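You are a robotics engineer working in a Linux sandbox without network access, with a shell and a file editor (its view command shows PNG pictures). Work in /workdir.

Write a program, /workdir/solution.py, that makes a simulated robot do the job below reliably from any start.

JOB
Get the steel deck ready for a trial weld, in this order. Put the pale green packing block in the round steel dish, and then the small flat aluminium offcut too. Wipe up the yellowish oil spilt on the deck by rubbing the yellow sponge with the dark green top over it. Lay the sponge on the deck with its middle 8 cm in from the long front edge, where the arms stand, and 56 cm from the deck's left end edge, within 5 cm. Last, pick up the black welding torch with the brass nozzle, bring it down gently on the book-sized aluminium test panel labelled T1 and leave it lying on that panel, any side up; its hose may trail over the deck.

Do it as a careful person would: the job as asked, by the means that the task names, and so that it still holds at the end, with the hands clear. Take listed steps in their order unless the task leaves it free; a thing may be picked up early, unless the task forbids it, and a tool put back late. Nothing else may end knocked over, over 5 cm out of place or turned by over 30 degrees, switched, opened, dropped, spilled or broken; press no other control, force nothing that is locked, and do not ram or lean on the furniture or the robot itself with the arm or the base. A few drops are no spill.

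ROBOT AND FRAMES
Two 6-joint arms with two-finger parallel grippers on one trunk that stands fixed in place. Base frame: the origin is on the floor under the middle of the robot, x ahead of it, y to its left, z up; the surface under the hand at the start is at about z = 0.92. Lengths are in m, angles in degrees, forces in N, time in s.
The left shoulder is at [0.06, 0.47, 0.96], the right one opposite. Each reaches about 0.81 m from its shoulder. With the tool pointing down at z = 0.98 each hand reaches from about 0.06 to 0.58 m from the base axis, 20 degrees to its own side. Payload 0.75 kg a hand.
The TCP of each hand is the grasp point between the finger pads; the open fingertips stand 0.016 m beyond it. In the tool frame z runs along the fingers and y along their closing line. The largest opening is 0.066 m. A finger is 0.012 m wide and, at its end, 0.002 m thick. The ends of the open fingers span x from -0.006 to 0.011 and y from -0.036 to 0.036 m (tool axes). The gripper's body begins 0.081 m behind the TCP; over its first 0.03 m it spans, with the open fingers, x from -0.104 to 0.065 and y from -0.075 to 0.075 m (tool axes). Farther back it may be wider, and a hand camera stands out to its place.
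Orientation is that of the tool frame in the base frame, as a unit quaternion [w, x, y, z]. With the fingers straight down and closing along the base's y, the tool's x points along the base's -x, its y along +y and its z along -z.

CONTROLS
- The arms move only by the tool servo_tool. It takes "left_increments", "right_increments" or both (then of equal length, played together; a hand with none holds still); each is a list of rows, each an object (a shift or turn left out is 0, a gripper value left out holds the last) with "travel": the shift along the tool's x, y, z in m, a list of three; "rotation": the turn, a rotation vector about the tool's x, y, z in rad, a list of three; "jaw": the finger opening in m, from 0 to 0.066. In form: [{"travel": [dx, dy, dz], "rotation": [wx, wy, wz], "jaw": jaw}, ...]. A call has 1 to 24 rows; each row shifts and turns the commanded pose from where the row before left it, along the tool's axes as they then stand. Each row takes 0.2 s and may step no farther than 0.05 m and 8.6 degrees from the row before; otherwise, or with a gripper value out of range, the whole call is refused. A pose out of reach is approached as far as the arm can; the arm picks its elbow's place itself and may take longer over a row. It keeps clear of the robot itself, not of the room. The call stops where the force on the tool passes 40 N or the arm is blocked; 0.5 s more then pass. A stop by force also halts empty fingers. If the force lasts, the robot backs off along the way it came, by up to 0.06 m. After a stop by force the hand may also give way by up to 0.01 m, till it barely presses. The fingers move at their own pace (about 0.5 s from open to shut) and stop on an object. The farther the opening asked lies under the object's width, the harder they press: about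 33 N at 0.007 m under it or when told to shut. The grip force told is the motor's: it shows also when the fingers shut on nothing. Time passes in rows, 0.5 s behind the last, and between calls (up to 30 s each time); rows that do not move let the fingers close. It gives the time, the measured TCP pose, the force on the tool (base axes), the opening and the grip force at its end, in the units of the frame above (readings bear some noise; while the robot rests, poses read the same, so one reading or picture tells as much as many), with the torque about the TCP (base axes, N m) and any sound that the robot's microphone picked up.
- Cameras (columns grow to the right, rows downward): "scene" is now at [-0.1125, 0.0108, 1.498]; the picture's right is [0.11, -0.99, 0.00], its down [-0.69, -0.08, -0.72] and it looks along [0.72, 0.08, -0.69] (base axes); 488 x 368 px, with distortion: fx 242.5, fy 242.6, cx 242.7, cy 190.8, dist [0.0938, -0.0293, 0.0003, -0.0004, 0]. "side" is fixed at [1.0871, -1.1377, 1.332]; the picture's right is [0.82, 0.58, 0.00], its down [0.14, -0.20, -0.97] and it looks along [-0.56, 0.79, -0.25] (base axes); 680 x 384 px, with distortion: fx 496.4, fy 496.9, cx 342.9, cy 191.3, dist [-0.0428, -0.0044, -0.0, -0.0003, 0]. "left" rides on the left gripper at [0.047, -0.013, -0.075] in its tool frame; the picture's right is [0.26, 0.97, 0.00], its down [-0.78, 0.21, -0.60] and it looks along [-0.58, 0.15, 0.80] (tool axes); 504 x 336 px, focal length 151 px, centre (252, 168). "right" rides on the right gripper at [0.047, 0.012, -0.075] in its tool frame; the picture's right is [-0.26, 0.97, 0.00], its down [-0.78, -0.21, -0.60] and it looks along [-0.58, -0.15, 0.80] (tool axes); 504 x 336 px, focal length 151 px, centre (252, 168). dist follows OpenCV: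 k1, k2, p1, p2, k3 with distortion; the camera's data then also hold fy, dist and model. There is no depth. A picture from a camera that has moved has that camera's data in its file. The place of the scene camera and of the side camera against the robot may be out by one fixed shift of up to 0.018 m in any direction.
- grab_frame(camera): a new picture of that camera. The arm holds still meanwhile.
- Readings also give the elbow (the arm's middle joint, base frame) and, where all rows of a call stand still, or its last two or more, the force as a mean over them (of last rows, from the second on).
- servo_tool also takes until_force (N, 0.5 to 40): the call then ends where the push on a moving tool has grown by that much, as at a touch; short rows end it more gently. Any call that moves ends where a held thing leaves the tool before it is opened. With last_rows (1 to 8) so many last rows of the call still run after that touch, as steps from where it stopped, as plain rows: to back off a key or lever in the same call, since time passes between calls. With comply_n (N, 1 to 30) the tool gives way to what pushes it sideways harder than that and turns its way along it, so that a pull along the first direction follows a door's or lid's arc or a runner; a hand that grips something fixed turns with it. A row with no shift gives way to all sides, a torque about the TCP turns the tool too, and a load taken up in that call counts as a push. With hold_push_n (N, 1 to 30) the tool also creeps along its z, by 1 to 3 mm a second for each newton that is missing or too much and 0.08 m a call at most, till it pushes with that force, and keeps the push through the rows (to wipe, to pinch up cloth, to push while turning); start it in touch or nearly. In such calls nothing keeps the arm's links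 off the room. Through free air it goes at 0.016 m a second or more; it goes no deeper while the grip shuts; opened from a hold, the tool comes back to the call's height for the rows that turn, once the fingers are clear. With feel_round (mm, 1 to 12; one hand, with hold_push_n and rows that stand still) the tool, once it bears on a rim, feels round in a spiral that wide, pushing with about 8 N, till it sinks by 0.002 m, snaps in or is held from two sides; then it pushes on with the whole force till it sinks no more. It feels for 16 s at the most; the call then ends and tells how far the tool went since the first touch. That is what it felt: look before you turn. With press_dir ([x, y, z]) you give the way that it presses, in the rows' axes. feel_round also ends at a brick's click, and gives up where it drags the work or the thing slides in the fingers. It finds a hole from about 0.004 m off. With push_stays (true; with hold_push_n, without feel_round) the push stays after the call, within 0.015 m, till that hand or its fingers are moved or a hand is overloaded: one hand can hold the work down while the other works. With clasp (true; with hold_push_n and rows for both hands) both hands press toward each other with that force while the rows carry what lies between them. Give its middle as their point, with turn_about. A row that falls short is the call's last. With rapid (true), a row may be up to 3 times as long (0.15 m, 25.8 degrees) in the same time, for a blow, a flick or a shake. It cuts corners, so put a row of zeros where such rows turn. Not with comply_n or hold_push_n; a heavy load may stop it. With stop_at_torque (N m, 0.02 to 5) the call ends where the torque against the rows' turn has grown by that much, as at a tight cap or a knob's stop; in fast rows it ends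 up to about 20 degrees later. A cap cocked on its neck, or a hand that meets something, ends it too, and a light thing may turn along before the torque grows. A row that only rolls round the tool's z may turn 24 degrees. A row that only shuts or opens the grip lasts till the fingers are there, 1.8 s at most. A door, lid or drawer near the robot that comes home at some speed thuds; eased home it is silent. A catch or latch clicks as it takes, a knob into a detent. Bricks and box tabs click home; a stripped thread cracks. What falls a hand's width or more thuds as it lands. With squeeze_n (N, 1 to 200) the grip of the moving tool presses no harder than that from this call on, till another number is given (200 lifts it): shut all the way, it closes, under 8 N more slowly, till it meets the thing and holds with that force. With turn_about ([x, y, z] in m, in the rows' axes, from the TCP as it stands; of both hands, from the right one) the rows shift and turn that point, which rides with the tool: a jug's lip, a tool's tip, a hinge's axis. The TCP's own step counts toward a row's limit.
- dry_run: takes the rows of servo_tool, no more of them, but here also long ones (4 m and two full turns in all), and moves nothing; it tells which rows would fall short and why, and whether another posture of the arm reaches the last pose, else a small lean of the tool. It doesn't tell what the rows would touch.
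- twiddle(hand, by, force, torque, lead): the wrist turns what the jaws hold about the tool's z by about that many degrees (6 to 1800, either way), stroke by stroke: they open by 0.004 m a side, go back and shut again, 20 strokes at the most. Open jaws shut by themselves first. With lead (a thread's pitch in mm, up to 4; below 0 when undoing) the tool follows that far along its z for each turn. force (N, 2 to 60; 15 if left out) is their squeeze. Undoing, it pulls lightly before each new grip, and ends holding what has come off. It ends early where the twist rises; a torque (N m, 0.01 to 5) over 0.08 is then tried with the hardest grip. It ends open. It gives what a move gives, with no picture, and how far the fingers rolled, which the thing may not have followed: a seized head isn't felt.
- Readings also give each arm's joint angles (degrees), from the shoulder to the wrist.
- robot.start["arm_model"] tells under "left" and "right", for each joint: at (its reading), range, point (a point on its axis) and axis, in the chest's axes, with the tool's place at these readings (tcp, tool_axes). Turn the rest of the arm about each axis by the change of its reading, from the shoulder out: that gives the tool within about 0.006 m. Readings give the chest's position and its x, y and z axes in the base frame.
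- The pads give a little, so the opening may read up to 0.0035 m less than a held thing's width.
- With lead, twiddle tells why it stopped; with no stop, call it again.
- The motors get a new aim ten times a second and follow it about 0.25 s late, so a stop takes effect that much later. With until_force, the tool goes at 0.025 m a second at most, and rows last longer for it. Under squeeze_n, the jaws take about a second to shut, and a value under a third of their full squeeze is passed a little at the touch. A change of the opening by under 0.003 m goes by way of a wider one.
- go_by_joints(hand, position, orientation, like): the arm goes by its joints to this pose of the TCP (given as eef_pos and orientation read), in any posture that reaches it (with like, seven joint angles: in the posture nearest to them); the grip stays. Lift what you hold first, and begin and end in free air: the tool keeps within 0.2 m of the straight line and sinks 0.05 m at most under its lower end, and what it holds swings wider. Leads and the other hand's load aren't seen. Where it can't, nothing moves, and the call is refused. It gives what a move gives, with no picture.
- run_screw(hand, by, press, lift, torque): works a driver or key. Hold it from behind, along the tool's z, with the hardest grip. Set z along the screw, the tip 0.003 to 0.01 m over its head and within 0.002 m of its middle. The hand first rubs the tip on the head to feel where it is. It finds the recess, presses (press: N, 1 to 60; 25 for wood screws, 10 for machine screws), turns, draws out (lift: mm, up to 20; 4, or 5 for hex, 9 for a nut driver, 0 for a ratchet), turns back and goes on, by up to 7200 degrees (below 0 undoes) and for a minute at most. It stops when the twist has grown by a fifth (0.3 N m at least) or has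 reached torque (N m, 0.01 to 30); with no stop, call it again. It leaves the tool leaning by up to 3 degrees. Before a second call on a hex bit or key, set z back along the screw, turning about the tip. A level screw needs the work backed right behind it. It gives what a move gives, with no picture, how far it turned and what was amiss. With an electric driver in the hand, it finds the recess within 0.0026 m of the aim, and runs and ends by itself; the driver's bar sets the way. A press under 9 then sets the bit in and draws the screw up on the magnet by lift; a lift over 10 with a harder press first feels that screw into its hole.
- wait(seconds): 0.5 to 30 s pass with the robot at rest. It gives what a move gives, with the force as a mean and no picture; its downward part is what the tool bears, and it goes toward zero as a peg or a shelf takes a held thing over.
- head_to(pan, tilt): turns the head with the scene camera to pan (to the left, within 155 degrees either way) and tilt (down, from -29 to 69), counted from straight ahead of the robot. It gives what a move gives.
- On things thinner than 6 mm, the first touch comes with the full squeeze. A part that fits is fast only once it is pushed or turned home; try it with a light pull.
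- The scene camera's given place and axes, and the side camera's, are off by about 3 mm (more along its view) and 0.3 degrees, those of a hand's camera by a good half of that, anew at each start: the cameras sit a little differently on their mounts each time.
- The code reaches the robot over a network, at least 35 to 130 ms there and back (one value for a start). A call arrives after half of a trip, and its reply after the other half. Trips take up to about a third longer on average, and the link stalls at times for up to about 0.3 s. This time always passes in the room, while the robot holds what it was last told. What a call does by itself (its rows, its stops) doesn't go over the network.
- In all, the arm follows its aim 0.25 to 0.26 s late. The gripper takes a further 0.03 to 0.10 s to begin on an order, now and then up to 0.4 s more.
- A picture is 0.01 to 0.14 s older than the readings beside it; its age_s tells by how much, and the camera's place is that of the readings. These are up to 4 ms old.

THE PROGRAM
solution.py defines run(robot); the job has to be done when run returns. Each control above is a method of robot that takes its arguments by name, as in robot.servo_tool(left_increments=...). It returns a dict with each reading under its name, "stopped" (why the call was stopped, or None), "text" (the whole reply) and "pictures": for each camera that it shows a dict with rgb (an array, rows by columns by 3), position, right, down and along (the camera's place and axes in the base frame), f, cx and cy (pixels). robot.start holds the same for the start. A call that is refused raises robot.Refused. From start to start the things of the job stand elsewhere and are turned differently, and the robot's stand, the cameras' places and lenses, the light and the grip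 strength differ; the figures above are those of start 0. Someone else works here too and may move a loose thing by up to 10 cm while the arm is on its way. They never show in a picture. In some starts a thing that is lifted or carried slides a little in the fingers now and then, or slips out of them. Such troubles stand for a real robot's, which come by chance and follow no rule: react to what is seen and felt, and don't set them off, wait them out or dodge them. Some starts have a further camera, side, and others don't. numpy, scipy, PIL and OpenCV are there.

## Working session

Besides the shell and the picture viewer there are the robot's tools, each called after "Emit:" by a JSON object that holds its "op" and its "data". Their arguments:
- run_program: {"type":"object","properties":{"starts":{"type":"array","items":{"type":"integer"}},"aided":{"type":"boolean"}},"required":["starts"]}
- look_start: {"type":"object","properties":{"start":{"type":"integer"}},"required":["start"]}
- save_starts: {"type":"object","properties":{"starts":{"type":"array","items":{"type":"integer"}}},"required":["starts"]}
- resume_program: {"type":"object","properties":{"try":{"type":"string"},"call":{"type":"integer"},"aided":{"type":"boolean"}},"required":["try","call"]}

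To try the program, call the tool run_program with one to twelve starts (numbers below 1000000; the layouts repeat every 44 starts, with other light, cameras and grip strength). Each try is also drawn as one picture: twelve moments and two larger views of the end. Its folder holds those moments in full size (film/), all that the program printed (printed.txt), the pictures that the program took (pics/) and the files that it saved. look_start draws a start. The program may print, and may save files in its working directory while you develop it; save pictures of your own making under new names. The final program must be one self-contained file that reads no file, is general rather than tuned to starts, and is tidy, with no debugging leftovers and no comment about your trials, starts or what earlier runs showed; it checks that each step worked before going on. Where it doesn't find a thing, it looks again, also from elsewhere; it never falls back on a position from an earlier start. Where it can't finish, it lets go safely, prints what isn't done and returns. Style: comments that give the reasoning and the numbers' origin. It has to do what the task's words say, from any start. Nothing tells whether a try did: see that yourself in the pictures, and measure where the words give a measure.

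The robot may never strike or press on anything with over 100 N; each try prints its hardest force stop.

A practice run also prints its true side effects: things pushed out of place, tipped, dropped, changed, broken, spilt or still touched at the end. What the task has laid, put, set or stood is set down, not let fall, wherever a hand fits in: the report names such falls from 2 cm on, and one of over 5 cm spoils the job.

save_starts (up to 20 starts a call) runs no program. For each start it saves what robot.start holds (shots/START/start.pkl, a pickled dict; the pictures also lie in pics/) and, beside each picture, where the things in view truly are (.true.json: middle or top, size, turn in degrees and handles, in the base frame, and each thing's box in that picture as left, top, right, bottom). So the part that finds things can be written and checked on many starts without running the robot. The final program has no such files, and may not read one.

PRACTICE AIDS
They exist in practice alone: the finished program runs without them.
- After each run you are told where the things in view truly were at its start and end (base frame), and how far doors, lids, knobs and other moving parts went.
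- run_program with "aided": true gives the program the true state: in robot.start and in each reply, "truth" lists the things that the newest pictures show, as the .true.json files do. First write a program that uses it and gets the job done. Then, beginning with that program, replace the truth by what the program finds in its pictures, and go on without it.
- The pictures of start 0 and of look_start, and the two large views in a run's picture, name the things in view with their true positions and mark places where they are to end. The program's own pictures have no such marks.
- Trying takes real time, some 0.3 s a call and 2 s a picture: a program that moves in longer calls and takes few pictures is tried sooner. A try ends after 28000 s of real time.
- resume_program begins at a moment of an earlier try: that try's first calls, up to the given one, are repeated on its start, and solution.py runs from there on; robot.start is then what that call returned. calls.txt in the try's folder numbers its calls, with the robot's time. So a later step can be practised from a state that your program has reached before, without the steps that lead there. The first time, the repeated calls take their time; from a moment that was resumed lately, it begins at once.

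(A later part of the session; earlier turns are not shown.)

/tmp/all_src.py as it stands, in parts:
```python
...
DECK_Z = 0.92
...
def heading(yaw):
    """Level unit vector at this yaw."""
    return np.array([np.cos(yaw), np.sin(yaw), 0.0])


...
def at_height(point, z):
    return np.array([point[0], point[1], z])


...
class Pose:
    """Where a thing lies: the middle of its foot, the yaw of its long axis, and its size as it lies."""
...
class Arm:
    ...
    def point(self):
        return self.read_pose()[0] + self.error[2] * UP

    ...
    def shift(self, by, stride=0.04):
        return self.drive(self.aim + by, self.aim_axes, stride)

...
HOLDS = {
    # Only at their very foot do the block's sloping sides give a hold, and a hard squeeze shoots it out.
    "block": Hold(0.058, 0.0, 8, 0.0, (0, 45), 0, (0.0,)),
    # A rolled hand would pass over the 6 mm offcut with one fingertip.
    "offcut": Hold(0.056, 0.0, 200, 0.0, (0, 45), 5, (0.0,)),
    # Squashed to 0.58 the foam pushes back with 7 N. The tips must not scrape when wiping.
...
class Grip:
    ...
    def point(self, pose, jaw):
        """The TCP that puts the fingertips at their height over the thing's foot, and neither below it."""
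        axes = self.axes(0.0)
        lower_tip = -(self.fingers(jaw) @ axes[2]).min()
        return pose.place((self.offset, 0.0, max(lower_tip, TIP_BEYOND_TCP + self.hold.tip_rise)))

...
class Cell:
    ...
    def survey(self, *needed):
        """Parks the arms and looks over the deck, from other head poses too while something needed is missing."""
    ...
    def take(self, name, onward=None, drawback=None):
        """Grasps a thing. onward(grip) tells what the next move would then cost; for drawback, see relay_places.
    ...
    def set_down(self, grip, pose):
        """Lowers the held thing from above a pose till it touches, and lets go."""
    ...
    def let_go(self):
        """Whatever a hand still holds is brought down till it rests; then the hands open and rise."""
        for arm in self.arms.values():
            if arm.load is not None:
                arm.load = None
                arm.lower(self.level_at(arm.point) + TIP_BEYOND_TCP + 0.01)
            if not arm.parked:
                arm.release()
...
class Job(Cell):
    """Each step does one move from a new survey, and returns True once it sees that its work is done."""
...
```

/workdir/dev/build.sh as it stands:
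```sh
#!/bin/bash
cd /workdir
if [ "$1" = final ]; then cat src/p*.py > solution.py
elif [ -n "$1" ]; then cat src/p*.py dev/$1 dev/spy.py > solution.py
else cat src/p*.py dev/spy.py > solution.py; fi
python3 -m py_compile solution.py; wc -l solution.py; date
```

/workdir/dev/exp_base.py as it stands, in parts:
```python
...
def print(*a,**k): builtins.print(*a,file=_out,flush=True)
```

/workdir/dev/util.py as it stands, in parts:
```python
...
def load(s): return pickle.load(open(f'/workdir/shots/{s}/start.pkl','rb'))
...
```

```bash
cd /workdir && n=$(grep -n "lost its grip" runs/022_start154/out.txt | head -1 | cut -d: -f1); sed -n "$((n+23)),$((n+150))p" runs/022_start154/out.txt | grep -v "find_sponge 0.[0-6]" | sed -E 's/truth.*(sponge\[[^]]*\]).*/truth \1/; s/known.*(spongeP[^)]*\)).*/known \1/' | cut -c1-190
```

```text
< sight P(0.469,-0.035,0.920,-48 w32)
> close_in left G(sponge left p40 r0 o0) -0.879
  #218 299.1 l2  [0.4415, -0.0062, 0.9746] d[-3, 2, -8] t[0.8, 0.7] F[-13, 16, -3] e73 j1,41 w=0.0658 g=0.1 
  #219 299.9 l1  [0.4452, -0.0087, 0.9817] d[-3, 1, -8] t[0.6, 0.7] F[-14, 16, -4] e71 j1,43 w=0.0658 g=0.0 
> sight left sponge
  #220 PIC 25 left sight:sponge
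      find_sponge 0.91 P(0.471,-0.036,0.920,-49 w32) [3.2 0.4] 3.5
< sight P(0.471,-0.036,0.920,-49 w32)
  #221 302.2 l2  [0.4543, -0.0188, 0.9597] d[-2, 0, -4] t[0.8, 0.6] F[2, -3, 6] e72 j5,36 w=0.0658 g=0.1 
  #222 303.0 l1  [0.4546, -0.0182, 0.9584] d[-3, 1, -9] t[0.8, 0.7] F[-15, 16, -3] e72 j6,36 w=0.0658 g=0.0 
  #223 303.8 l1  [0.4567, -0.0189, 0.9635] d[-3, 1, -9] t[0.7, 0.6] F[-16, 17, -3] e71 j6,37 w=0.0658 g=0.2 
> sight left sponge
  #224 PIC 26 left sight:sponge
      find_sponge 0.92 P(0.472,-0.039,0.920,-52 w32) [ 1.  -0.1] -0.5
< sight P(0.472,-0.039,0.920,-52 w32)
  #225 306.2 l2  [0.46, -0.0251, 0.953] d[-1, 1, -5] t[0.7, 0.3] F[-1, 0, 5] e71 j10,35 w=0.0658 g=0.1 
  #226 307.0 l1  [0.4601, -0.0248, 0.9526] d[-2, 1, -9] t[0.7, 0.5] F[-13, 14, -2] e71 j10,35 w=0.0658 g=0.0 
  #227 307.7 l1  [0.4607, -0.0253, 0.9566] d[-3, 1, -9] t[0.8, 0.5] F[-15, 16, -2] e70 j10,36 w=0.0658 g=0.1 
> sight left sponge
  #228 PIC 27 left sight:sponge
      find_sponge 0.78 P(0.470,-0.041,0.920,-55 w32) [5.3 3.9] 1.1
< sight P(0.470,-0.041,0.920,-55 w32)
  #229 309.2 l1  [0.4626, -0.0266, 0.9556] d[-1, 3, -9] t[0.9, 0.5] F[-14, 17, -2] e69 j10,36 w=0.0658 g=0.2 
  #230 310.0 l1  [0.4611, -0.0284, 0.9545] d[-1, 3, -10] t[0.9, 0.6] F[-15, 17, -2] e69 j9,36 w=0.0658 g=0.0 
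  #231 310.8 l1  [0.4635, -0.0315, 0.9507] d[-1, 3, -10] t[0.9, 0.6] F[-14, 18, -2] e68 j9,36 w=0.0658 g=0.1 
  #232 311.5 l1  [0.4657, -0.0342, 0.9438] d[-1, 5, -11] t[1.1, 0.6] F[-14, 17, 0] e67 j9,36 w=0.0658 g=0.0 
  #233 312.3 l1  [0.4665, -0.0372, 0.9444] d[-1, 4, -10] t[0.9, 0.3] F[-15, 18, -2] e66 j9,36 w=0.0658 g=0.1 
  #234 313.1 l1  [0.4686, -0.04, 0.9371] d[-2, 4, -11] t[1.1, 0.7] F[-14, 17, 1] e65 j9,36 w=0.0658 g=0.0 
  #235 313.9 l1  [0.4708, -0.0424, 0.9378] d[-1, 3, -10] t[0.9, 0.5] F[-16, 18, -1] e64 j9,36 w=0.0658 g=0.0 
  #236 314.7 l1  [0.4708, -0.0424, 0.9378] d[0, 2, -9] t[0.9, 0.5] F[-4, 4, 2] e64 j9,36 w=0.0658 g=0.0 
  #237 316.4 l1 {'squeeze_n': 200} [0.4701, -0.0431, 0.9377] d[0, 1, -9] t[0.6, 0.6] F[0, 0, 5] e64 j10,36 w=0.0206 g=10.1 
  #238 317.2 l1  [0.4701, -0.0431, 0.9374] d[0, 1, -9] t[0.6, 0.6] F[0, -1, 4] e64 j10,36 w=0.0206 g=10.4 
< take (G(sponge left p40 r0 o0),16.368)
> wipe G(sponge left p40 r0 o0) (0.09,0.032,0.066)
> carry G(sponge left p40 r0 o0) P(0.426,-0.052,0.920,-55 w32)
  #239 318.7 l4  [0.4633, -0.0348, 0.941] d[0, 0, -34] t[2.1, 1.6] F[17, -20, -4] e66 j10,38 w=0.0206 g=9.6 
  #240 319.9 l3  [0.4586, -0.0289, 0.9655] d[0, 0, -34] t[2.1, 1.8] F[14, -16, -3] e66 j9,41 w=0.0206 g=9.3 
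  #241 321.2 l4  [0.4261, -0.0493, 0.9396] d[0, 3, -34] t[3.0, 2.0] F[14, -19, -1] e77 j12,26 w=0.0206 g=10.1 
  #242 322.2 l2  [0.4247, -0.0483, 0.9525] d[-1, 4, -39] t[3.0, 2.0] F[1, 1, -10] e76 j11,28 w=0.0206 g=9.8 
  #243 323.8 l5  [0.4264, -0.0506, 0.9473] d[1, 1, -4] t[0.6, 0.5] F[3, -2, 7] e79 j14,22 w=0.0206 g=10.0 
  #244 324.6 l1  [0.4261, -0.0506, 0.9439] d[0, 1, -4] t[0.6, 0.6] F[2, -3, 6] e79 j14,22 w=0.0206 g=10.3 
  #245 325.4 l1  [0.4262, -0.0512, 0.9404] d[0, 1, -3] t[0.5, 0.5] F[1, -1, 6] e79 j14,21 w=0.0206 g=9.8 
  #246 326.2 l1  [0.4264, -0.0518, 0.9385] d[1, 0, -1] t[0.3, 0.4] F[1, -2, 7] e79 j15,21 w=0.0208 g=10.1 
  #247 326.9 l1  [0.4268, -0.0519, 0.9367] d[1, 0, 1] t[0.2, 0.2] F[3, -4, 9] e80 j15,20 w=0.0208 g=10.3 
  #248 327.7 l1  [0.4272, -0.0518, 0.9354] d[1, 0, 4] t[-0.2, -0.0] F[3, -3, 10] e80 j16,19 w=0.0208 g=9.9 
  #249 328.5 l1  [0.4275, -0.0525, 0.9344] d[2, -1, 7] t[-0.4, -0.2] F[2, -1, 12] e80 j16,19 w=0.0208 g=10.2 
  #250 329.3 l1  [0.4276, -0.0524, 0.9341] d[2, 0, 2] t[-0.4, -0.1] F[-2, 2, 7] e80 j16,19 w=0.0208 g=10.3 
  #251 330.7 l4 {'hold_push_n': 3} [0.4531, -0.0333, 0.9353] d[-7, -6, 1] t[-0.5, 0.2] F[-13, 8, 6] e80 j25,21 w=0.0208 g=9.7 
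  #252 332.6 l7 {'hold_push_n': 3} [0.4055, -0.0656, 0.9327] d[14, 11, -3] t[0.5, -0.5] F[-6, 14, 4] e80 j4,18 w=0.0208 g=9.9 
  #253 333.8 l3 {'hold_push_n': 3} [0.4034, -0.0932, 0.9322] d[0, 0, 0] t[-0.6, -0.4] F[-12, 23, 11] e74 j3,20 w=0.0209 g=11.1 
  #254 336.0 l8 {'hold_push_n': 3} [0.4532, -0.0611, 0.9349] d[-19, -16, 3] t[-0.5, 0.9] F[-16, 9, 8] e72 j20,24 w=0.0204 g=8.4 
  #255 337.7 l5 {'hold_push_n': 3} [0.4563, -0.0108, 0.9351] d[8, 0, 0] t[0.0, -0.1] F[11, -18, 7] e84 j28,19 w=0.0206 g=9.6 
  #256 339.9 l8 {'hold_push_n': 3} [0.3932, -0.0469, 0.9323] d[14, 12, -3] t[0.9, -0.7] F[6, -1, 6] e87 j3,16 w=0.0205 g=11.2 
  #257 341.2 l4 {'hold_push_n': 3} [0.3931, -0.0703, 0.9322] d[-10, 23, 0] t[0.0, -0.4] F[9, -16, 4] e82 j2,17 w=0.0203 g=10.7 stopped in row 4 (left hand): the force on the tool passed its 
  #258 343.1 l7 {'hold_push_n': 3} [0.4626, -0.0505, 0.9347] d[-10, -6, 2] t[-1.8, -0.6] F[-16, 11, 8] e75 j24,21 w=0.0202 g=10.0 
  #259 344.2 l2 {'hold_push_n': 3} [0.464, -0.0339, 0.9346] d[4, -6, 0] t[-0.5, -0.2] F[11, -19, 10] e78 j24,21 w=0.0202 g=10.6 
  #260 346.5 l8 {'hold_push_n': 3} [0.415, -0.0563, 0.9322] d[24, 20, -2] t[1.3, -0.9] F[12, -4, 8] e81 j3,19 w=0.0208 g=12.7 
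  #261 347.7 l3 {'hold_push_n': 3} [0.3809, -0.0606, 0.9323] d[2, -2, 0] t[0.1, -0.0] F[16, -11, 10] e86 j4,16 w=0.0206 g=11.0 
  #262 349.7 l7 {'hold_push_n': 3} [0.4168, -0.0323, 0.9352] d[-32, -22, 3] t[-1.1, 1.3] F[-6, -8, 10] e87 j29,18 w=0.0197 g=8.1 
  #263 350.7 l2 {'hold_push_n': 3} [0.4386, -0.0369, 0.9338] d[13, 15, -1] t[0.7, -0.3] F[-13, 16, 5] e81 j16,20 w=0.0203 g=10.8 
> carry G(sponge left p35 r0 o0) P(0.459,0.128,0.920,-55) 0.029
  #264 352.1 l4  [0.4375, -0.0353, 0.9373] d[-1, 2, -32] t[2.5, 1.6] F[-4, 5, -6] e79 j12,25 w=0.0203 g=10.5 
  #265 353.6 l4  [0.4385, -0.0368, 0.9599] d[0, 0, -42] t[3.4, 2.1] F[0, 0, -10] e75 j10,30 w=0.0203 g=10.8 
  #266 354.4 l1  [0.4391, -0.0375, 0.9699] d[1, -1, -42] t[3.4, 2.1] F[0, -1, -9] e74 j10,32 w=0.0203 g=10.5 
  #267 357.4 l12  [0.4605, 0.1266, 0.9545] d[2, -2, -23] t[1.7, 1.3] F[13, -11, -4] e101 j36,31 w=0.0203 g=10.0 
  #268 PIC 28 scene wipe:sponge
      oil []
> carry G(sponge left p40 r0 o0) P(0.426,-0.052,0.920,-55 w32)
  #269 358.5 l2  [0.4579, 0.1281, 0.9591] d[-1, 0, -30] t[2.2, 1.8] F[0, -1, -11] e100 j35,32 w=0.0203 g=10.2 
  #270 361.7 l13  [0.4276, -0.0494, 0.96] d[2, 3, -14] t[1.3, 0.6] F[-12, 16, -1] e77 j11,25 w=0.0203 g=10.2 
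> carry G(sponge left p40 r0 o0) P(0.285,-0.051,0.920,-60 w32)
  #271 364.3 l10  [0.2882, -0.0511, 0.9427] d[3, 0, -31] t[3.1, 1.1] F[8, -18, -2] e97 j-10,17 w=0.0203 g=9.6 
  #272 365.2 l2  [0.2867, -0.0492, 0.9526] d[2, 2, -36] t[3.4, 1.2] F[0, 0, -11] e97 j-9,19 w=0.0203 g=10.7 
> set_down G(sponge left p40 r0 o0) P(0.285,-0.051,0.920,-60 w32)
  #273 366.6 l4  [0.2868, -0.0501, 0.9478] d[2, 1, -7] t[1.0, 0.2] F[2, -3, 7] e99 j-12,14 w=0.0203 g=9.9 
  #274 367.4 l1  [0.2869, -0.0501, 0.9442] d[2, 1, -7] t[1.0, 0.2] F[1, -3, 6] e100 j-13,13 w=0.0203 g=10.5 
  #275 368.2 l1  [0.2869, -0.05, 0.9398] d[2, 1, -7] t[1.0, 0.2] F[0, -2, 7] e100 j-13,12 w=0.0203 g=10.1 
  #276 369.0 l1  [0.2868, -0.0502, 0.9373] d[2, 1, -5] t[1.0, 0.2] F[1, -3, 6] e100 j-14,12 w=0.0203 g=10.9 
  #277 369.8 l1  [0.287, -0.0508, 0.9355] d[2, 0, -3] t[0.7, 0.0] F[0, -3, 8] e100 j-15,11 w=0.0203 g=10.6 
  #278 370.5 l1  [0.287, -0.0512, 0.9339] d[2, 0, -1] t[0.4, -0.1] F[1, -3, 10] e100 j-16,10 w=0.0203 g=10.4 
  #279 371.3 l1  [0.2874, -0.052, 0.9322] d[2, -1, 1] t[0.1, -0.2] F[1, -2, 11] e101 j-17,10 w=0.0204 g=10.8 
  #280 372.1 l1  [0.2875, -0.0518, 0.9318] d[3, -1, -3] t[0.0, -0.1] F[-2, 3, 6] e101 j-16,10 w=0.0204 g=10.7 
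  #281 373.1 l1 {'squeeze_n': 200} [0.2852, -0.0528, 0.932] d[0, -2, -3] t[-0.1, -0.1] F[0, -4, 9] e101 j-16,10 w=0.035 g=0.1 
  #282 374.1 l1 {'squeeze_n': 200} [0.2836, -0.0536, 0.9321] d[-1, -3, -3] t[-0.1, 0.0] F[-2, 2, 6] e101 j-16,10 w=0.0397 g=0.1 
  #283 375.7 l5  [0.2844, -0.0488, 0.9418] d[-1, 2, -37] t[3.2, 1.3] F[-1, -1, -11] e98 j-10,16 w=0.0401 g=0.0 
  #284 377.0 l4  [0.2857, -0.0504, 0.9767] d[1, 0, -36] t[3.2, 1.2] F[1, -1, -10] e95 j-8,22 w=0.0401 g=0.1 
  #285 378.2 l3  [0.2798, -0.0395, 1.0087] d[4, -4, -28] t[2.3, 0.7] F[7, -17, -2] e95 j-7,25 w=0.0401 g=0.0 
< wipe_and_lay False
> wipe_and_lay
> survey oil sponge
  #286 379.0 l1  [0.2788, -0.037, 1.017] d[3, -2, -35] t[3.2, 1.1] F[2, -2, -9] e94 j-7,28 w=0.0401 g=0.0 
  #287 382.3 l13  [0.2718, 0.4646, 1.1446] d[2, -5, -5] t[0.2, -0.3] F[-8, -1, -10] e98 j-0,107 w=0.066 g=0.0 
  #288 383.1 l0 {'position': [0.27, 0.47, 1.15]} [0.2699, 0.4692, 1.1461] d[0, -1, -4] t[0.2, 0.2] F[-5, -1, -9] e98 j-0,108 w=0.066 g=0.0 
  #290 PIC 29 scene survey:oil
   known spongeP(0.263,-0.065,0.920,-67 w32)
   truth sponge[0.264, -0.073, 0.952]
> nudge_sponge
  #291 389.2 r10  [0.2362, -0.1218, 1.0442] d[0, -3, -6] t[-1.2, 0.3] F[-4, -7, -1] e115 j-0,46 w=0.0659 g=0.2 
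  #292 390.2 r2  [0.2376, -0.1194, 1.0204] d[1, -1, 0] t[-0.3, -0.0] F[0, 0, 6] e119 j-0,40 w=0.0659 g=0.0 
> sight right sponge
  #293 PIC 30 right sight:sponge
      find_sponge 0.96 P(0.265,-0.079,0.920,-69 w32) [ 0.7 -1.8] -0.7
< sight P(0.265,-0.079,0.920,-69 w32)
  #294 392.9 r5  [0.3068, -0.0713, 1.0197] d[-1, -2, -6] t[-0.9, 0.5] F[-8, -10, -5] e101 j7,45 w=0.0 g=23.2 
  #295 394.3 r4  [0.3085, -0.0707, 0.9841] d[1, -1, -2] t[-0.5, 0.4] F[0, 2, 7] e106 j9,38 w=0.0 g=23.9 
  #296 396.1 r6  [0.2821, -0.0811, 0.9732] d[2, -1, -13] t[-1.7, 1.0] F[9, 12, 3] e111 j6,36 w=0.0 g=23.9 
  #297 397.7 r5  [0.2587, -0.0895, 0.9719] d[2, -1, -14] t[-1.9, 1.1] F[8, 12, 1] e115 j4,35 w=0.0 g=24.3 
  #298 399.0 r4  [0.2383, -0.0974, 0.9734] d[1, -2, -12] t[-1.9, 1.0] F[7, 12, 1] e118 j1,35 w=0.0 g=23.6  heard=thud, thud
  #299 399.8 r1  [0.245, -0.0957, 0.9831] d[-2, -4, -13] t[-1.6, 0.9] F[-3, -3, -7] e117 j2,37 w=0.0 g=24.2 
< wipe_and_lay False
> wipe_and_lay
> survey oil sponge
  #300 401.0 r3  [0.2459, -0.0921, 1.029] d[-1, 0, -18] t[-2.1, 1.3] F[0, 1, -8] e109 j2,47 w=0.0 g=24.1 
  #301 403.6 r10  [0.2709, -0.468, 1.1463] d[1, 2, -4] t[-0.0, 0.5] F[-7, 0, -10] e98 j0,108 w=0.066 g=0.0 
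  #302 404.4 r0 {'position': [0.27, -0.47, 1.15]} [0.2716, -0.47, 1.1469] d[2, 0, -3] t[0.0, 0.6] F[1, -1, -1] e98 j0,108 w=0.066 g=0.1 
  #304 PIC 31 scene survey:oil
  #306 PIC 32 scene survey:oil
  #308 PIC 33 scene survey:oil
```

```bash
cd /workdir && cat > dev/t51.py <<'EOF'
import glob,re,sys
# sponge holds: z at shut, jaw, force, z on touching, z along the wipe
for f in sorted(glob.glob(f'/workdir/runs/{sys.argv[1]}/out.txt')):
    L=open(f).read().split('\n');on=False;o=''
    for l in L:
        if l.startswith('> close_in') and 'G(sponge' in l:
            if o: print(o)
            on=True;shut=False;o=f.split('/')[-2].replace('_start',' ')+' '+re.search(r'G\(sponge (\w)\w+ (p-?\d+ r-?\d+ o-?\d+)',l).expand(r'\1\2');last=None;wz=[]
        elif on and l.startswith('  #') and ' w=' in l:
            w=float(re.search(r' w=([\d.]+)',l).group(1))*1000;g=float(re.search(r' g=([\d.-]+)',l).group(1));z=float(re.search(r'\[[-\d.]+, [-\d.]+, ([-\d.]+)\] d',l).group(1))*1000-920
            if 'squeeze_n' in l and not shut: shut=True;o+=f' shut z{z:.0f}'+('S' if 'left the' in l else '')
            if 'hold_push' in l:
                if not wz: o+=f' | touch z{last[0]:.0f}'
                wz.append((z,g))
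            elif wz: o+=' wipe z'+','.join('%.0f'%a for a,b in wz[::2]+wz[-1:])+' g%.0f-%.0f'%(min(b for a,b in wz),max(b for a,b in wz));wz=[]
            last=(z,w,g)
        elif on and l.startswith('< take'): o+=' took z%.0f w%.0f g%.0f'%last
        elif on and l.startswith('<!'):
            if wz: o+=' wipe z'+','.join('%.0f'%a for a,b in wz)
            o+=' **'+l[3:12]+' '+l.split()[-1];on=False
        elif on and l.startswith('< wipe_and_lay'): on=False
    if o: print(o)
EOF
python3 dev/t51.py '022*'; python3 dev/t51.py '018*'
```

```text
022 137 lp35 r0 o0 shut z32 took z33 w36 g8 | touch z27 wipe z26,24,23,23,23,22,23,23 g7-10
022 138 lp35 r0 o0 shut z25S took z25 w36 g7 | touch z28 wipe z30,30,21,24,21,24,22,22 g3-10
022 138 lp35 r0 o0 shut z29 took z29 w36 g9
022 139 lp35 r0 o0 shut z33S took z34 w35 g7 **wipe the  grip
022 139 lp35 r0 o0 shut z30S took z34 w28 g12 | touch z22 wipe z25,22,21,21,20,25,21,20 g8-10
022 143 lp35 r0 o0 shut z28 took z28 w36 g7 **carry the grip
022 143 lp35 r0 o0 **close_in  edge
022 143 lp35 r0 o0 shut z25S took z26 w36 g8 | touch z25 wipe z25,23,20,21,19,19,20,20 g8-10
022 145 lp35 r0 o0 shut z34S took z35 w36 g6 | touch z31 wipe z36,32,35,32,34,33,33,35,35 g2-3 **carry the grip
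022 145 lp35 r0 o0 shut z27 took z27 w36 g9
022 146 lp35 r0 o0 shut z36S took z39 w37 g7 | touch z31 wipe z33,27,26,25,25,24,24,24 g9-10
022 147 lp35 r0 o0 **close_in  edge
022 147 lp35 r0 o0 shut z27 took z26 w37 g8 | touch z26 wipe z26,22,21,21,21,21,21,21 g8-10
022 152 lp35 r0 o0 shut z30S took z35 w36 g7 **wipe the  grip
022 152 lp35 r0 o0 shut z32S took z33 w36 g8 | touch z30 wipe z33,28,22,25,22,24,24,24 g7-9
022 153 lp35 r0 o0 shut z23 took z23 w36 g7 | touch z35 wipe z42,39,41,37,42,38,37,41,35 g2-4 **carry the grip
022 153 lp35 r0 o0 **close_in  edge
022 153 lp35 r0 o0 shut z38 took z39 w36 g8
022 154 lp35 r0 o0 shut z42S took z49 w36 g7 | touch z26 wipe z29,26,24,20,16,16 **wipe the  grip
022 154 lp40 r0 o0 shut z18 took z17 w21 g10 | touch z14 wipe z15,12,15,12,15,12,14,14 g8-13
022 156 lp40 r0 o0 shut z32S took z34 w36 g9 | touch z21 wipe z21,20,17,22,18,18,18,18 g9-11
018 105 lp45 r0 o0 shut z38S took z43 w35 g8 | touch z28 wipe z32,29,26,26,24,25,26,26 g8-10
018 118 lp50 r0 o0 **close_in  was
018 118 lp45 r0 o-10 **close_in  was
018 118 lp45 r0 o-10 shut z38S took z39 w36 g7 | touch z30 wipe z28,29,27,26,24,25,24,24 g7-10
018 130 lp40 r0 o0 shut z32 took z31 w37 g8 | touch z33 wipe z35,34,34,35,33,34,34,34 g2-3 **carry the grip
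018 130 lp35 r0 o0 shut z30 took z30 w37 g8 | touch z24 wipe z26,24,21,22,20,21,21,21 g8-10
018 56 lp35 r0 o0 shut z20S took z22 w29 g12 | touch z20 wipe z26,22,21,22,20,21,22,22 g7-10
018 62 lp40 r0 o0 shut z32 took z32 w36 g9 | touch z23 wipe z25,25,24,25,24,22,24,24 g9-10
018 62 rp35 r0 o0 shut z31 took z31 w36 g8 | touch z30 wipe z28,26,26,23,24,23,23,23 g8-10
018 69 lp40 r0 o0 shut z28 took z28 w37 g8 | touch z23 wipe z21,22,17,18,17,17,17,17 g6-10
018 75 lp40 r0 o0 shut z32 took z32 w36 g8 | touch z33 wipe z36,34,28,34,29,23,22,22,22 g2-4 **set_down  grip
018 75 rp35 r0 o0 shut z34S took z35 w36 g6 **carry the grip
018 75 rp35 r0 o0 shut z32S took z32 w36 g7 **carry the grip
018 75 rp35 r0 o0 shut z33S took z35 w36 g6
018 80 lp50 r0 o0 shut z34 took z34 w36 g8 | touch z24 wipe z28,26,23,26,22,23,26,26 g8-10
018 83 lp45 r0 o0 shut z26S took z27 w36 g9 | touch z25 wipe z27,23,21,21,20,20,20,20 g8-10
018 91 rp55 r-5 o-28 shut z28S took z31 w36 g6
018 91 rp35 r0 o0 shut z31 took z32 w34 g9 | touch z28 wipe z27,22,20,21,19,20,20,20 g8-10
018 98 rp55 r0 o0 shut z37 took z37 w36 g7 | touch z30 wipe z26,27,23,26,23,26,24,24 g8-10
```

```bash
cd /workdir && for s in 139 152 143; do f=runs/022_start$s/out.txt; n=$(grep -n "lost its grip" $f | head -1 | cut -d: -f1); echo "== $s"; sed -n "$((n-20)),$((n))p" $f | grep -v find_ | cut -c1-150; sed -n "$n,\$p" $f | grep -m1 truth | sed -E 's/truth.*(sponge\[[^]]*\]).*/truth \1/'; done
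```

```text
== 139
< sight P(0.538,0.117,0.920,172 w60)
  #173 235.6 l1  [0.5229, 0.1193, 0.9695] d[-3, 2, -7] t[0.4, 0.9] F[-15, 14, -3] e74 j-21,52 w=0.0657 g=0.0 
  #174 236.4 l1  [0.5269, 0.1174, 0.965] d[-4, 1, -7] t[0.6, 1.0] F[-16, 13, -1] e73 j-21,52 w=0.0657 g=0.0 
  #175 237.1 l1  [0.5279, 0.1183, 0.964] d[-4, 2, -7] t[0.5, 1.1] F[-15, 12, -1] e73 j-21,52 w=0.0657 g=0.3 
  #176 237.9 l1  [0.5321, 0.118, 0.9581] d[-3, 2, -6] t[0.5, 1.1] F[-14, 13, 0] e72 j-21,51 w=0.0657 g=0.2 
  #177 238.7 l1  [0.5367, 0.1162, 0.9523] d[-4, 2, -5] t[0.4, 1.0] F[-15, 12, 1] e72 j-21,50 w=0.0657 g=0.2 
  #178 239.4 l1  [0.5379, 0.1161, 0.9515] d[-3, 1, -3] t[0.3, 0.7] F[-12, 10, 2] e72 j-21,50 w=0.0657 g=0.6 
  #179 240.2 l1  [0.5387, 0.1153, 0.952] d[-2, 0, -1] t[0.1, 0.6] F[-4, 3, 6] e72 j-21,50 w=0.0657 g=0.4 
  #180 241.7 l1 {'squeeze_n': 200} [0.5406, 0.1156, 0.953] d[-1, 0, 0] t[0.2, -0.1] F[-2, 1, 1] e72 j-22,50 w=0.0388 g=5.3 stopped in row 1 (left hand
  #182 244.0 l1 {'squeeze_n': 200} [0.5405, 0.1151, 0.954] d[-1, 0, 1] t[0.0, -0.1] F[-1, 0, 2] e71 j-22,50 w=0.0353 g=6.7 
  #183 244.8 l1  [0.5405, 0.115, 0.9543] d[-1, 0, 1] t[0.1, -0.1] F[-2, 0, 1] e71 j-22,50 w=0.0353 g=6.7 
< take (G(sponge left p35 r0 o0),15.703)
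> wipe G(sponge left p35 r0 o0) (0.09,0.06,0.032)
> carry G(sponge left p35 r0 o0) P(0.426,0.037,0.920,-50 w60)
  #184 246.5 l3  [0.5404, 0.1159, 0.968] d[-1, 0, -10] t[0.4, 1.0] F[-4, 4, -7] e68 j-20,53 w=0.0357 g=3.9 
  #185 248.3 l2  [0.5409, 0.1154, 0.9752] d[0, 0, -13] t[0.5, 1.2] F[8, -7, 5] e67 j-20,55 w=0.0357 g=1.9 stopped in row 2 (left hand): the held thing
  #187 251.3 l2  [0.5411, 0.1157, 0.975] d[0, 0, -13] t[0.6, 1.0] F[12, -13, 1] e67 j-20,55 w=0.035 g=2.1 
  #188 253.9 l10  [0.4293, 0.0393, 0.9739] d[3, 2, -13] t[1.2, 0.5] F[14, -16, 1] e84 j3,41 w=0.035 g=2.1 
  #189 255.0 l3  [0.4274, 0.0368, 0.9653] d[1, -1, 1] t[0.2, -0.2] F[8, -10, 5] e86 j3,37 w=0.035 g=1.3 
<! wipe the left hand lost its grip
   truth sponge[0.45, 0.045, 0.936]
== 152
  #110 152.9 l1  [0.4909, 0.0686, 0.9643] d[-2, -1, -4] t[0.2, 0.4] F[0, -3, 7] e57 j-32,72 w=0.066 g=0.0 
  #111 153.7 l1  [0.4909, 0.0692, 0.9612] d[-1, -2, -5] t[0.2, 0.5] F[4, -8, 8] e57 j-32,71 w=0.066 g=0.1 
  #112 154.5 l1  [0.4921, 0.0718, 0.9558] d[-3, -1, -6] t[0.4, 0.5] F[4, -8, 8] e58 j-32,70 w=0.066 g=0.1 
  #113 155.3 l1  [0.4932, 0.0722, 0.9552] d[-4, 1, -7] t[0.5, 0.6] F[-16, 20, -1] e58 j-32,70 w=0.066 g=0.0 
  #114 156.1 l1  [0.4953, 0.0708, 0.9552] d[-3, 0, -7] t[0.4, 0.3] F[-18, 22, -4] e57 j-32,70 w=0.066 g=0.0 
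  #115 156.9 l1  [0.4976, 0.0719, 0.951] d[-4, 1, -6] t[0.7, 0.5] F[-17, 19, 0] e57 j-32,70 w=0.066 g=0.0 
  #116 157.7 l1  [0.4996, 0.0724, 0.9489] d[-4, 1, -6] t[0.6, 0.5] F[-17, 19, 1] e57 j-32,70 w=0.066 g=0.0 
  #117 159.2 l1 {'squeeze_n': 200} [0.5008, 0.073, 0.9498] d[-3, 2, -5] t[0.6, 0.5] F[-10, 12, 0] e57 j-32,70 w=0.0376 g=6.6 stopped in row 1 (left ha
  #119 161.5 l1 {'squeeze_n': 200} [0.5027, 0.0709, 0.9546] d[-1, 0, 0] t[0.1, -0.0] F[-12, 14, -4] e56 j-32,70 w=0.0361 g=6.8 
  #120 162.3 l1  [0.5028, 0.0706, 0.955] d[-1, 0, 0] t[0.1, -0.0] F[-12, 14, -4] e56 j-32,70 w=0.036 g=7.1 
< take (G(sponge left p35 r0 o0),17.301)
> wipe G(sponge left p35 r0 o0) (0.09,0.06,0.032)
> carry G(sponge left p35 r0 o0) P(0.429,-0.056,0.920,-55 w60)
  #121 164.1 l3  [0.4976, 0.0773, 0.966] d[0, -2, -11] t[0.4, 0.2] F[18, -24, 4] e58 j-32,71 w=0.0353 g=3.9 
  #122 165.6 l2  [0.4949, 0.0813, 0.9753] d[0, -1, -14] t[0.6, 0.7] F[-4, 4, 0] e57 j-31,72 w=0.035 g=1.6 stopped in row 2 (left hand): the held thing
  #124 168.4 l2  [0.4956, 0.0797, 0.9733] d[1, -2, -16] t[0.2, 0.6] F[12, -15, 0] e58 j-31,72 w=0.035 g=1.9 
  #125 170.9 l10  [0.4234, -0.0436, 0.9887] d[0, 3, 3] t[-0.2, -0.6] F[-14, 20, -4] e63 j1,48 w=0.035 g=1.6 
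  #126 172.2 l3  [0.4295, -0.0538, 0.9713] d[0, 2, 8] t[-0.7, -0.5] F[-15, 19, 0] e61 j2,47 w=0.035 g=1.6 
  #127 172.9 l1  [0.4314, -0.0572, 0.9685] d[2, -1, 17] t[-1.5, -1.0] F[2, -4, 10] e61 j2,45 w=0.035 g=1.5 
  #128 173.7 l1  [0.4303, -0.0584, 0.9628] d[1, -2, 21] t[-1.8, -1.2] F[3, -5, 11] e62 j2,43 w=0.0349 g=1.4 
<! wipe the left hand lost its grip
   truth sponge[0.435, -0.043, 0.936]
== 143
< sight P(0.481,0.305,0.920,24 w60)
  #189 251.1 l1  [0.4682, 0.2988, 0.9633] d[-2, -1, -12] t[0.6, 1.2] F[2, -2, -3] e104 j-34,56 w=0.0659 g=0.0 
  #190 251.8 l1  [0.4674, 0.2997, 0.9629] d[-3, -1, -16] t[0.7, 1.6] F[2, -2, -6] e104 j-34,56 w=0.0659 g=0.0 
  #191 252.6 l1  [0.4673, 0.3011, 0.9635] d[-4, 0, -20] t[0.7, 1.8] F[0, 0, -8] e103 j-33,57 w=0.0659 g=0.1 
  #192 253.3 l1  [0.47, 0.3021, 0.9664] d[-5, 1, -15] t[0.8, 1.6] F[-4, 1, -7] e103 j-33,57 w=0.0659 g=0.0 
  #193 254.1 l1  [0.4722, 0.3017, 0.9669] d[-5, 1, -11] t[0.4, 1.2] F[-4, 2, -2] e103 j-33,56 w=0.0659 g=0.1 
  #194 254.8 l1  [0.4738, 0.3007, 0.968] d[-3, 0, -6] t[0.2, 0.7] F[-1, 0, 3] e103 j-33,56 w=0.0659 g=0.0 
  #195 255.6 l1  [0.4776, 0.3021, 0.9619] d[-2, -1, -1] t[0.0, 0.2] F[0, -3, 8] e103 j-34,54 w=0.0659 g=0.2 
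  #196 256.3 l1  [0.477, 0.3028, 0.9584] d[-1, -1, 1] t[-0.0, 0.1] F[1, -2, 7] e104 j-34,53 w=0.0659 g=0.1 
  #197 257.1 l1  [0.4766, 0.3033, 0.9555] d[-1, -1, 1] t[-0.0, -0.0] F[1, -2, 8] e105 j-35,53 w=0.0659 g=0.3 
  #198 257.8 l1  [0.48, 0.3059, 0.9506] d[-1, 0, 3] t[-0.0, -0.2] F[1, -3, 9] e105 j-35,52 w=0.0659 g=0.5 
  #199 258.5 l1  [0.4807, 0.3063, 0.9479] d[-2, 0, 2] t[0.1, -0.2] F[-3, 0, 8] e105 j-36,51 w=0.0659 g=0.0 
  #200 259.9 l1 {'squeeze_n': 200} [0.481, 0.3068, 0.9478] d[-1, 1, 2] t[0.2, -0.1] F[-7, 4, 6] e105 j-36,51 w=0.0359 g=7.2 
  #201 260.6 l1  [0.4811, 0.3068, 0.9478] d[-1, 1, 2] t[0.2, -0.0] F[-7, 3, 6] e105 j-36,51 w=0.0359 g=7.1 
< take (G(sponge left p35 r0 o0),15.676)
> wipe G(sponge left p35 r0 o0) (0.09,0.06,0.032)
> carry G(sponge left p35 r0 o0) P(0.428,0.048,0.920,-49 w60)
  #202 261.9 l3  [0.4793, 0.3072, 0.9575] d[-3, 1, -17] t[0.8, 1.7] F[-1, 1, -7] e102 j-33,55 w=0.0354 g=5.3 
  #203 263.1 l2  [0.4802, 0.3063, 0.9731] d[-2, 0, -21] t[0.7, 1.9] F[5, -4, 5] e100 j-32,58 w=0.0359 g=2.5 stopped in row 2 (left hand): the held thi
  #205 266.4 l3  [0.4803, 0.3073, 0.9791] d[-2, 1, -15] t[0.7, 1.4] F[5, -3, 0] e100 j-32,58 w=0.0378 g=1.4 
<! carry the left hand lost its grip
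   truth sponge[0.478, 0.294, 0.936]
```

```bash
cd /workdir && for s in 145 153; do f=runs/022_start$s/out.txt; n=$(grep -n "^> wipe G" $f | head -1 | cut -d: -f1); echo "== $s"; sed -n "$((n-6)),$((n+17))p" $f | grep -v find_ | cut -c1-150; done; grep -m3 -h "sponge" shots/0/pics/*scene*.true.json | head; python3 -c "
import json,glob
for f in glob.glob('/workdir/shots/0/**/*scene*.true.json',recursive=True)[:1]:
    d=json.load(open(f)); d=d if isinstance(d,list) else d.get('things',d)
    for t in d:
        if 'spong' in str(t) or 'block' in str(t): print(t)
"
```

```text
== 145
  #209 288.5 l1  [0.5877, 0.1861, 0.9537] d[-2, 2, -3] t[0.3, 0.8] F[-10, 6, 4] e75 j-3,43 w=0.0659 g=0.5 
  #210 289.4 l1  [0.5886, 0.1858, 0.9532] d[0, 1, -1] t[0.3, 0.7] F[-4, 3, 6] e75 j-3,42 w=0.0659 g=0.8 
  #211 290.9 l1 {'squeeze_n': 200} [0.5893, 0.1845, 0.9535] d[0, 0, -1] t[0.1, 0.0] F[5, -3, 3] e75 j-3,42 w=0.0392 g=5.1 stopped in row 1 (left hand)
  #213 293.9 l1 {'squeeze_n': 200} [0.5894, 0.1842, 0.9546] d[1, 0, 0] t[-0.1, 0.1] F[0, -2, 0] e75 j-3,42 w=0.0396 g=5.5 
  #214 295.6 l1  [0.5897, 0.1844, 0.9549] d[1, 0, 0] t[-0.1, 0.0] F[9, -6, 5] e75 j-3,42 w=0.0364 g=6.4 
< take (G(sponge left p35 r0 o0),15.738)
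> wipe G(sponge left p35 r0 o0) (0.09,0.06,0.032)
> carry G(sponge left p35 r0 o0) P(0.478,0.089,0.920,-42 w60)
  #215 296.9 l3  [0.588, 0.1852, 0.9649] d[-1, 1, -15] t[0.7, 1.4] F[-3, 0, -7] e72 j-3,46 w=0.0356 g=4.8 
  #216 297.9 l2  [0.5886, 0.1851, 0.9758] d[0, 1, -19] t[0.9, 1.7] F[-1, 0, -9] e70 j-3,48 w=0.0353 g=2.6 
  #217 300.6 l10  [0.4808, 0.0909, 0.9763] d[3, 2, -12] t[1.2, 0.9] F[17, -14, 0] e82 j-1,43 w=0.0353 g=3.1 
  #218 301.8 l3  [0.4789, 0.0899, 0.9661] d[1, 1, 0] t[0.3, 0.1] F[12, -10, 5] e85 j-1,40 w=0.0353 g=3.2 
  #219 302.6 l1  [0.4797, 0.089, 0.9663] d[2, 0, 5] t[-0.0, -0.2] F[8, -7, 5] e85 j-1,39 w=0.0353 g=2.8 
  #220 303.5 l1  [0.4792, 0.0887, 0.9634] d[1, -1, 7] t[-0.3, -0.5] F[8, -7, 8] e86 j-1,38 w=0.0353 g=3.2 
  #221 304.3 l1  [0.4788, 0.0879, 0.9616] d[1, -1, 10] t[-0.6, -0.6] F[5, -6, 7] e86 j-1,37 w=0.0353 g=2.9 
  #222 305.1 l1  [0.4789, 0.0877, 0.9605] d[1, -2, 13] t[-0.7, -0.9] F[3, -5, 9] e86 j-1,36 w=0.0353 g=2.4 
  #223 306.0 l1  [0.4792, 0.0875, 0.959] d[1, -2, 15] t[-1.0, -1.1] F[3, -4, 10] e87 j-1,36 w=0.0353 g=3.3 
  #224 306.8 l1  [0.4795, 0.0871, 0.958] d[1, -2, 18] t[-1.2, -1.3] F[1, -4, 11] e87 j-1,35 w=0.0353 g=2.9 
  #225 307.6 l1  [0.4796, 0.0867, 0.9566] d[2, -3, 21] t[-1.3, -1.5] F[1, -3, 12] e87 j-1,35 w=0.0353 g=2.5 
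  #226 308.4 l1  [0.4795, 0.0865, 0.954] d[1, -3, 22] t[-1.5, -1.7] F[2, -4, 14] e88 j-1,34 w=0.0353 g=2.9 
  #227 309.3 l1  [0.4802, 0.0854, 0.9525] d[2, -4, 25] t[-1.7, -2.0] F[2, -3, 15] e88 j-1,33 w=0.0353 g=3.3 
  #228 310.1 l1  [0.4806, 0.0853, 0.9513] d[3, -4, 27] t[-2.0, -2.2] F[1, -3, 16] e88 j-1,32 w=0.0353 g=2.4 
  #229 310.9 l1  [0.4805, 0.0853, 0.9511] d[2, -4, 23] t[-1.9, -2.1] F[-4, 1, 10] e88 j-1,32 w=0.0353 g=2.3 
  #230 312.4 l4 {'hold_push_n': 3} [0.5025, 0.1148, 0.9563] d[-4, -5, 5] t[-0.9, -0.6] F[-8, 1, 2] e87 j5,36 w=0.0353 g=2.8 
== 153
  #202 278.0 l1  [0.5063, 0.2509, 0.9495] d[-3, -2, -11] t[0.6, 1.1] F[12, -10, 5] e65 j-28,89 w=0.0659 g=0.4 
  #203 278.8 l1  [0.5086, 0.2545, 0.945] d[-3, -3, -10] t[0.5, 0.9] F[12, -11, 5] e66 j-28,88 w=0.0661 g=0.6 
  #204 279.6 l1  [0.5089, 0.2557, 0.9426] d[-3, -3, -10] t[0.6, 0.9] F[12, -12, 7] e66 j-28,88 w=0.0661 g=0.9 
  #205 281.1 l1 {'squeeze_n': 200} [0.5097, 0.2566, 0.9427] d[-2, -2, -10] t[0.6, 0.9] F[8, -8, 6] e67 j-28,87 w=0.0364 g=7.4 
  #206 281.9 l1  [0.5098, 0.2566, 0.9428] d[-2, -2, -10] t[0.6, 0.9] F[8, -8, 5] e67 j-28,87 w=0.0362 g=7.4 
< take (G(sponge left p35 r0 o0),15.669)
> wipe G(sponge left p35 r0 o0) (0.09,0.06,0.032)
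> carry G(sponge left p35 r0 o0) P(0.422,0.035,0.920,-50 w60)
  #207 283.2 l3  [0.5088, 0.2584, 0.9564] d[-3, 0, -26] t[1.1, 1.6] F[-3, 3, -7] e64 j-28,91 w=0.0356 g=4.6 
  #208 284.2 l2  [0.5097, 0.2578, 0.9719] d[-2, -1, -25] t[1.2, 1.7] F[-3, 2, -8] e61 j-28,93 w=0.0349 g=3.5 
  #209 288.2 l17  [0.4196, 0.0386, 0.9733] d[-2, 4, -6] t[0.8, 0.5] F[-12, 13, 0] e87 j9,38 w=0.0349 g=3.9 
  #210 289.6 l3  [0.4215, 0.0336, 0.9627] d[0, -1, 5] t[-0.5, -0.3] F[2, -2, 11] e88 j10,34 w=0.0349 g=2.9 
  #211 290.4 l1  [0.4212, 0.0337, 0.9616] d[0, -1, 14] t[-0.4, -0.4] F[-3, 3, -1] e88 j10,34 w=0.0349 g=2.8 stopped in row 1 (left hand): the held thi
  #213 292.8 l1  [0.4221, 0.0316, 0.9632] d[0, -3, 15] t[-1.2, -0.8] F[0, 0, 8] e88 j10,33 w=0.0349 g=2.8 
  #214 293.6 l1  [0.4222, 0.0319, 0.9628] d[1, -3, 26] t[-1.3, -1.0] F[-3, 4, -1] e89 j10,33 w=0.0349 g=2.6 stopped in row 1 (left hand): the held thi
  #216 296.1 l1  [0.4227, 0.0308, 0.9593] d[1, -4, 22] t[-1.8, -1.3] F[1, -2, 13] e89 j11,31 w=0.0349 g=2.9 
  #217 296.9 l1  [0.4229, 0.0304, 0.9565] d[1, -4, 26] t[-2.2, -1.6] F[1, -2, 15] e90 j11,30 w=0.0349 g=2.5 
  #218 297.7 l1  [0.4236, 0.0299, 0.9552] d[2, -5, 29] t[-2.4, -1.8] F[-3, 0, 16] e90 j11,30 w=0.0349 g=2.9 
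  #219 298.6 l1  [0.4235, 0.03, 0.955] d[2, -5, 24] t[-2.3, -1.7] F[-5, 4, 11] e90 j11,30 w=0.0349 g=2.9 
  #220 300.2 l5 {'hold_push_n': 3} [0.4498, 0.0564, 0.9621] d[-6, -6, 7] t[-1.3, -0.4] F[-10, 4, 2] e88 j16,34 w=0.0351 g=3.6 
  #221 302.2 l7 {'hold_push_n': 3} [0.4013, 0.0165, 0.9579] d[13, 10, -4] t[0.2, -1.0] F[-1, 8, 4] e88 j4,33 w=0.0349 g=2.4 
  #222 303.5 l3 {'hold_push_n': 3} [0.4007, 0.0015, 0.9592] d[0, 10, 1] t[-0.2, -0.7] F[10, -13, 6] e85 j3,34 w=0.0349 g=2.7 stopped in row 3 (left ha
  #224 305.9 l1 {'hold_push_n': 3} [0.4015, -0.0019, 0.9641] d[1, 6, 6] t[-0.5, -0.6] F[-10, 16, 0] e84 j4,35 w=0.0349 g=2.7 
  #225 307.9 l7 {'hold_push_n': 3} [0.4584, 0.0354, 0.9611] d[-10, -12, -3] t[-1.7, -0.4] F[-15, 9, 6] e82 j15,36 w=0.0351 g=3.7 
{"time_s": 0.0, "things": [{"name": "packing block", "centre": [0.378, -0.175, 0.95], "size": [0.072, 0.04, 0.016], "yaw": -104.0, "tilt": 0, "foot_top_z": [0.942, 0.958], "box": [311, 204, 339, 221]}, {"name": "steel parts dish", "centre": [0.343, 0.229, 0.941], "size": [0.15, 0.146, 0.042], "yaw": 168.0, "tilt": 0, "foot_top_z": [0.92, 0.962], "box": [160, 188, 213, 230]}, {"name": "aluminium offcut", "centre": [0.351, -0.282, 0.945], "size": [0.06, 0.024, 0.006], "yaw": -104.0, "tilt": 0, "foot_top_z": [0.942, 0.948], "box": [354, 217, 379, 230]}, {"name": "sponge", "centre": [0.558, 0.105, 0.936], "corners": [[0.594, 0.065, 0.937], [0.582, 0.153, 0.949], [0.522, 0.145, 0.923], [0.534, 0.056, 0.923]], "top_z": 0.952, "box": [225, 166, 252, 178]}, {"name": "steel deck", "top": [0.57, -0.15, 0.92], "size": [1.4, 0.64], "yaw": -90.0}, {"name": "welding torch", "centre": [0.641, -0.292, 0.938], "size": [0.203, 0.038, 0.276], "yaw": -90.0, "tilt": 92, "foot_top_z": [0.909, 0.966], "handles": [[0.707, -0.316, 0.941]], "box":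 [325, 140, 371, 188]}, {"name": "aluminium test panel", "centre": [0.383, -0.238, 0.931], "size": [0.26, 0.15, 0.022], "yaw": -104.0, "tilt": 0, "foot_top_z": [0.92, 0.942], "box": [296, 187, 401, 255]}, {"name": "gas nozzle", "centre": [0.54, -0.202, 0.93], "size": [0.022, 0.022, 0.056], "yaw": -90.0, "tilt": 92, "foot_top_z": [0.917, 0.942], "box": [322, 175, 330, 188]}, {"name": "pliers", "centre": [0.342, 0.449, 0.928], "size": [0.173, 0.04, 0.016], "yaw": -90.0, "tilt": 1, "foot_top_z": [0.918, 0.937], "handles": [[0.35, 0.489, 0.927]], "box": [86, 202, 147, 212]}]}
{'name': 'packing block', 'centre': [0.378, -0.175, 0.95], 'size': [0.072, 0.04, 0.016], 'yaw': -104.0, 'tilt': 0, 'foot_top_z': [0.942, 0.958], 'box': [311, 204, 339, 221]}
{'name': 'sponge', 'centre': [0.558, 0.105, 0.936], 'corners': [[0.594, 0.065, 0.937], [0.582, 0.153, 0.949], [0.522, 0.145, 0.923], [0.534, 0.056, 0.923]], 'top_z': 0.952, 'box': [225, 166, 252, 178]}
```

```bash
cd /workdir && cat > dev/e14.py <<'EOF'
def run(robot):
    job=Job(robot)
    job.survey('sponge','panel','dish')
    home=job.known['sponge']
    for rise,off in ((11,0),(7.5,-4),(14,4),(11,-6),(11,0),(7.5,-4),(7.5,0),(11,4),(7.5,-4)):
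        HOLDS['sponge']=HOLDS['sponge']._replace(tip_rise=rise/1000,offsets=(off/1000,),roll=0)
        try:
            if 'sponge' not in job.known: job.survey('sponge')
            was=job.known['sponge']
            grip,_=job.take('sponge')
            arm=job.arms[grip.side];gs=[arm.grip_force];ws=[arm.jaw]
            here=Pose(at_height(arm.point-grip.offset*heading(arm.yaw),DECK_Z),arm.yaw,job.held_size)
            z=arm.point[2]
            try:
                arm.rise(z+0.035,0.01);gs.append(arm.grip_force)
                for s in (1,-1):
                    arm.shift(s*0.04*heading(arm.yaw+np.pi),0.015);gs.append(arm.grip_force)
                job.set_down(grip,here)
            finally:
                print(rise,off,'p%.0f'%np.degrees(grip.pitch),'z%.0f w%.0f'%((z-.92)*1000,ws[0]*1000),gs)
        except Setback as e:
            print(rise,off,e);job.let_go();job.known.pop('sponge',None)
EOF
dev/build.sh e14.py
```

```text
1808 solution.py
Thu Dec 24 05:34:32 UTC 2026
```

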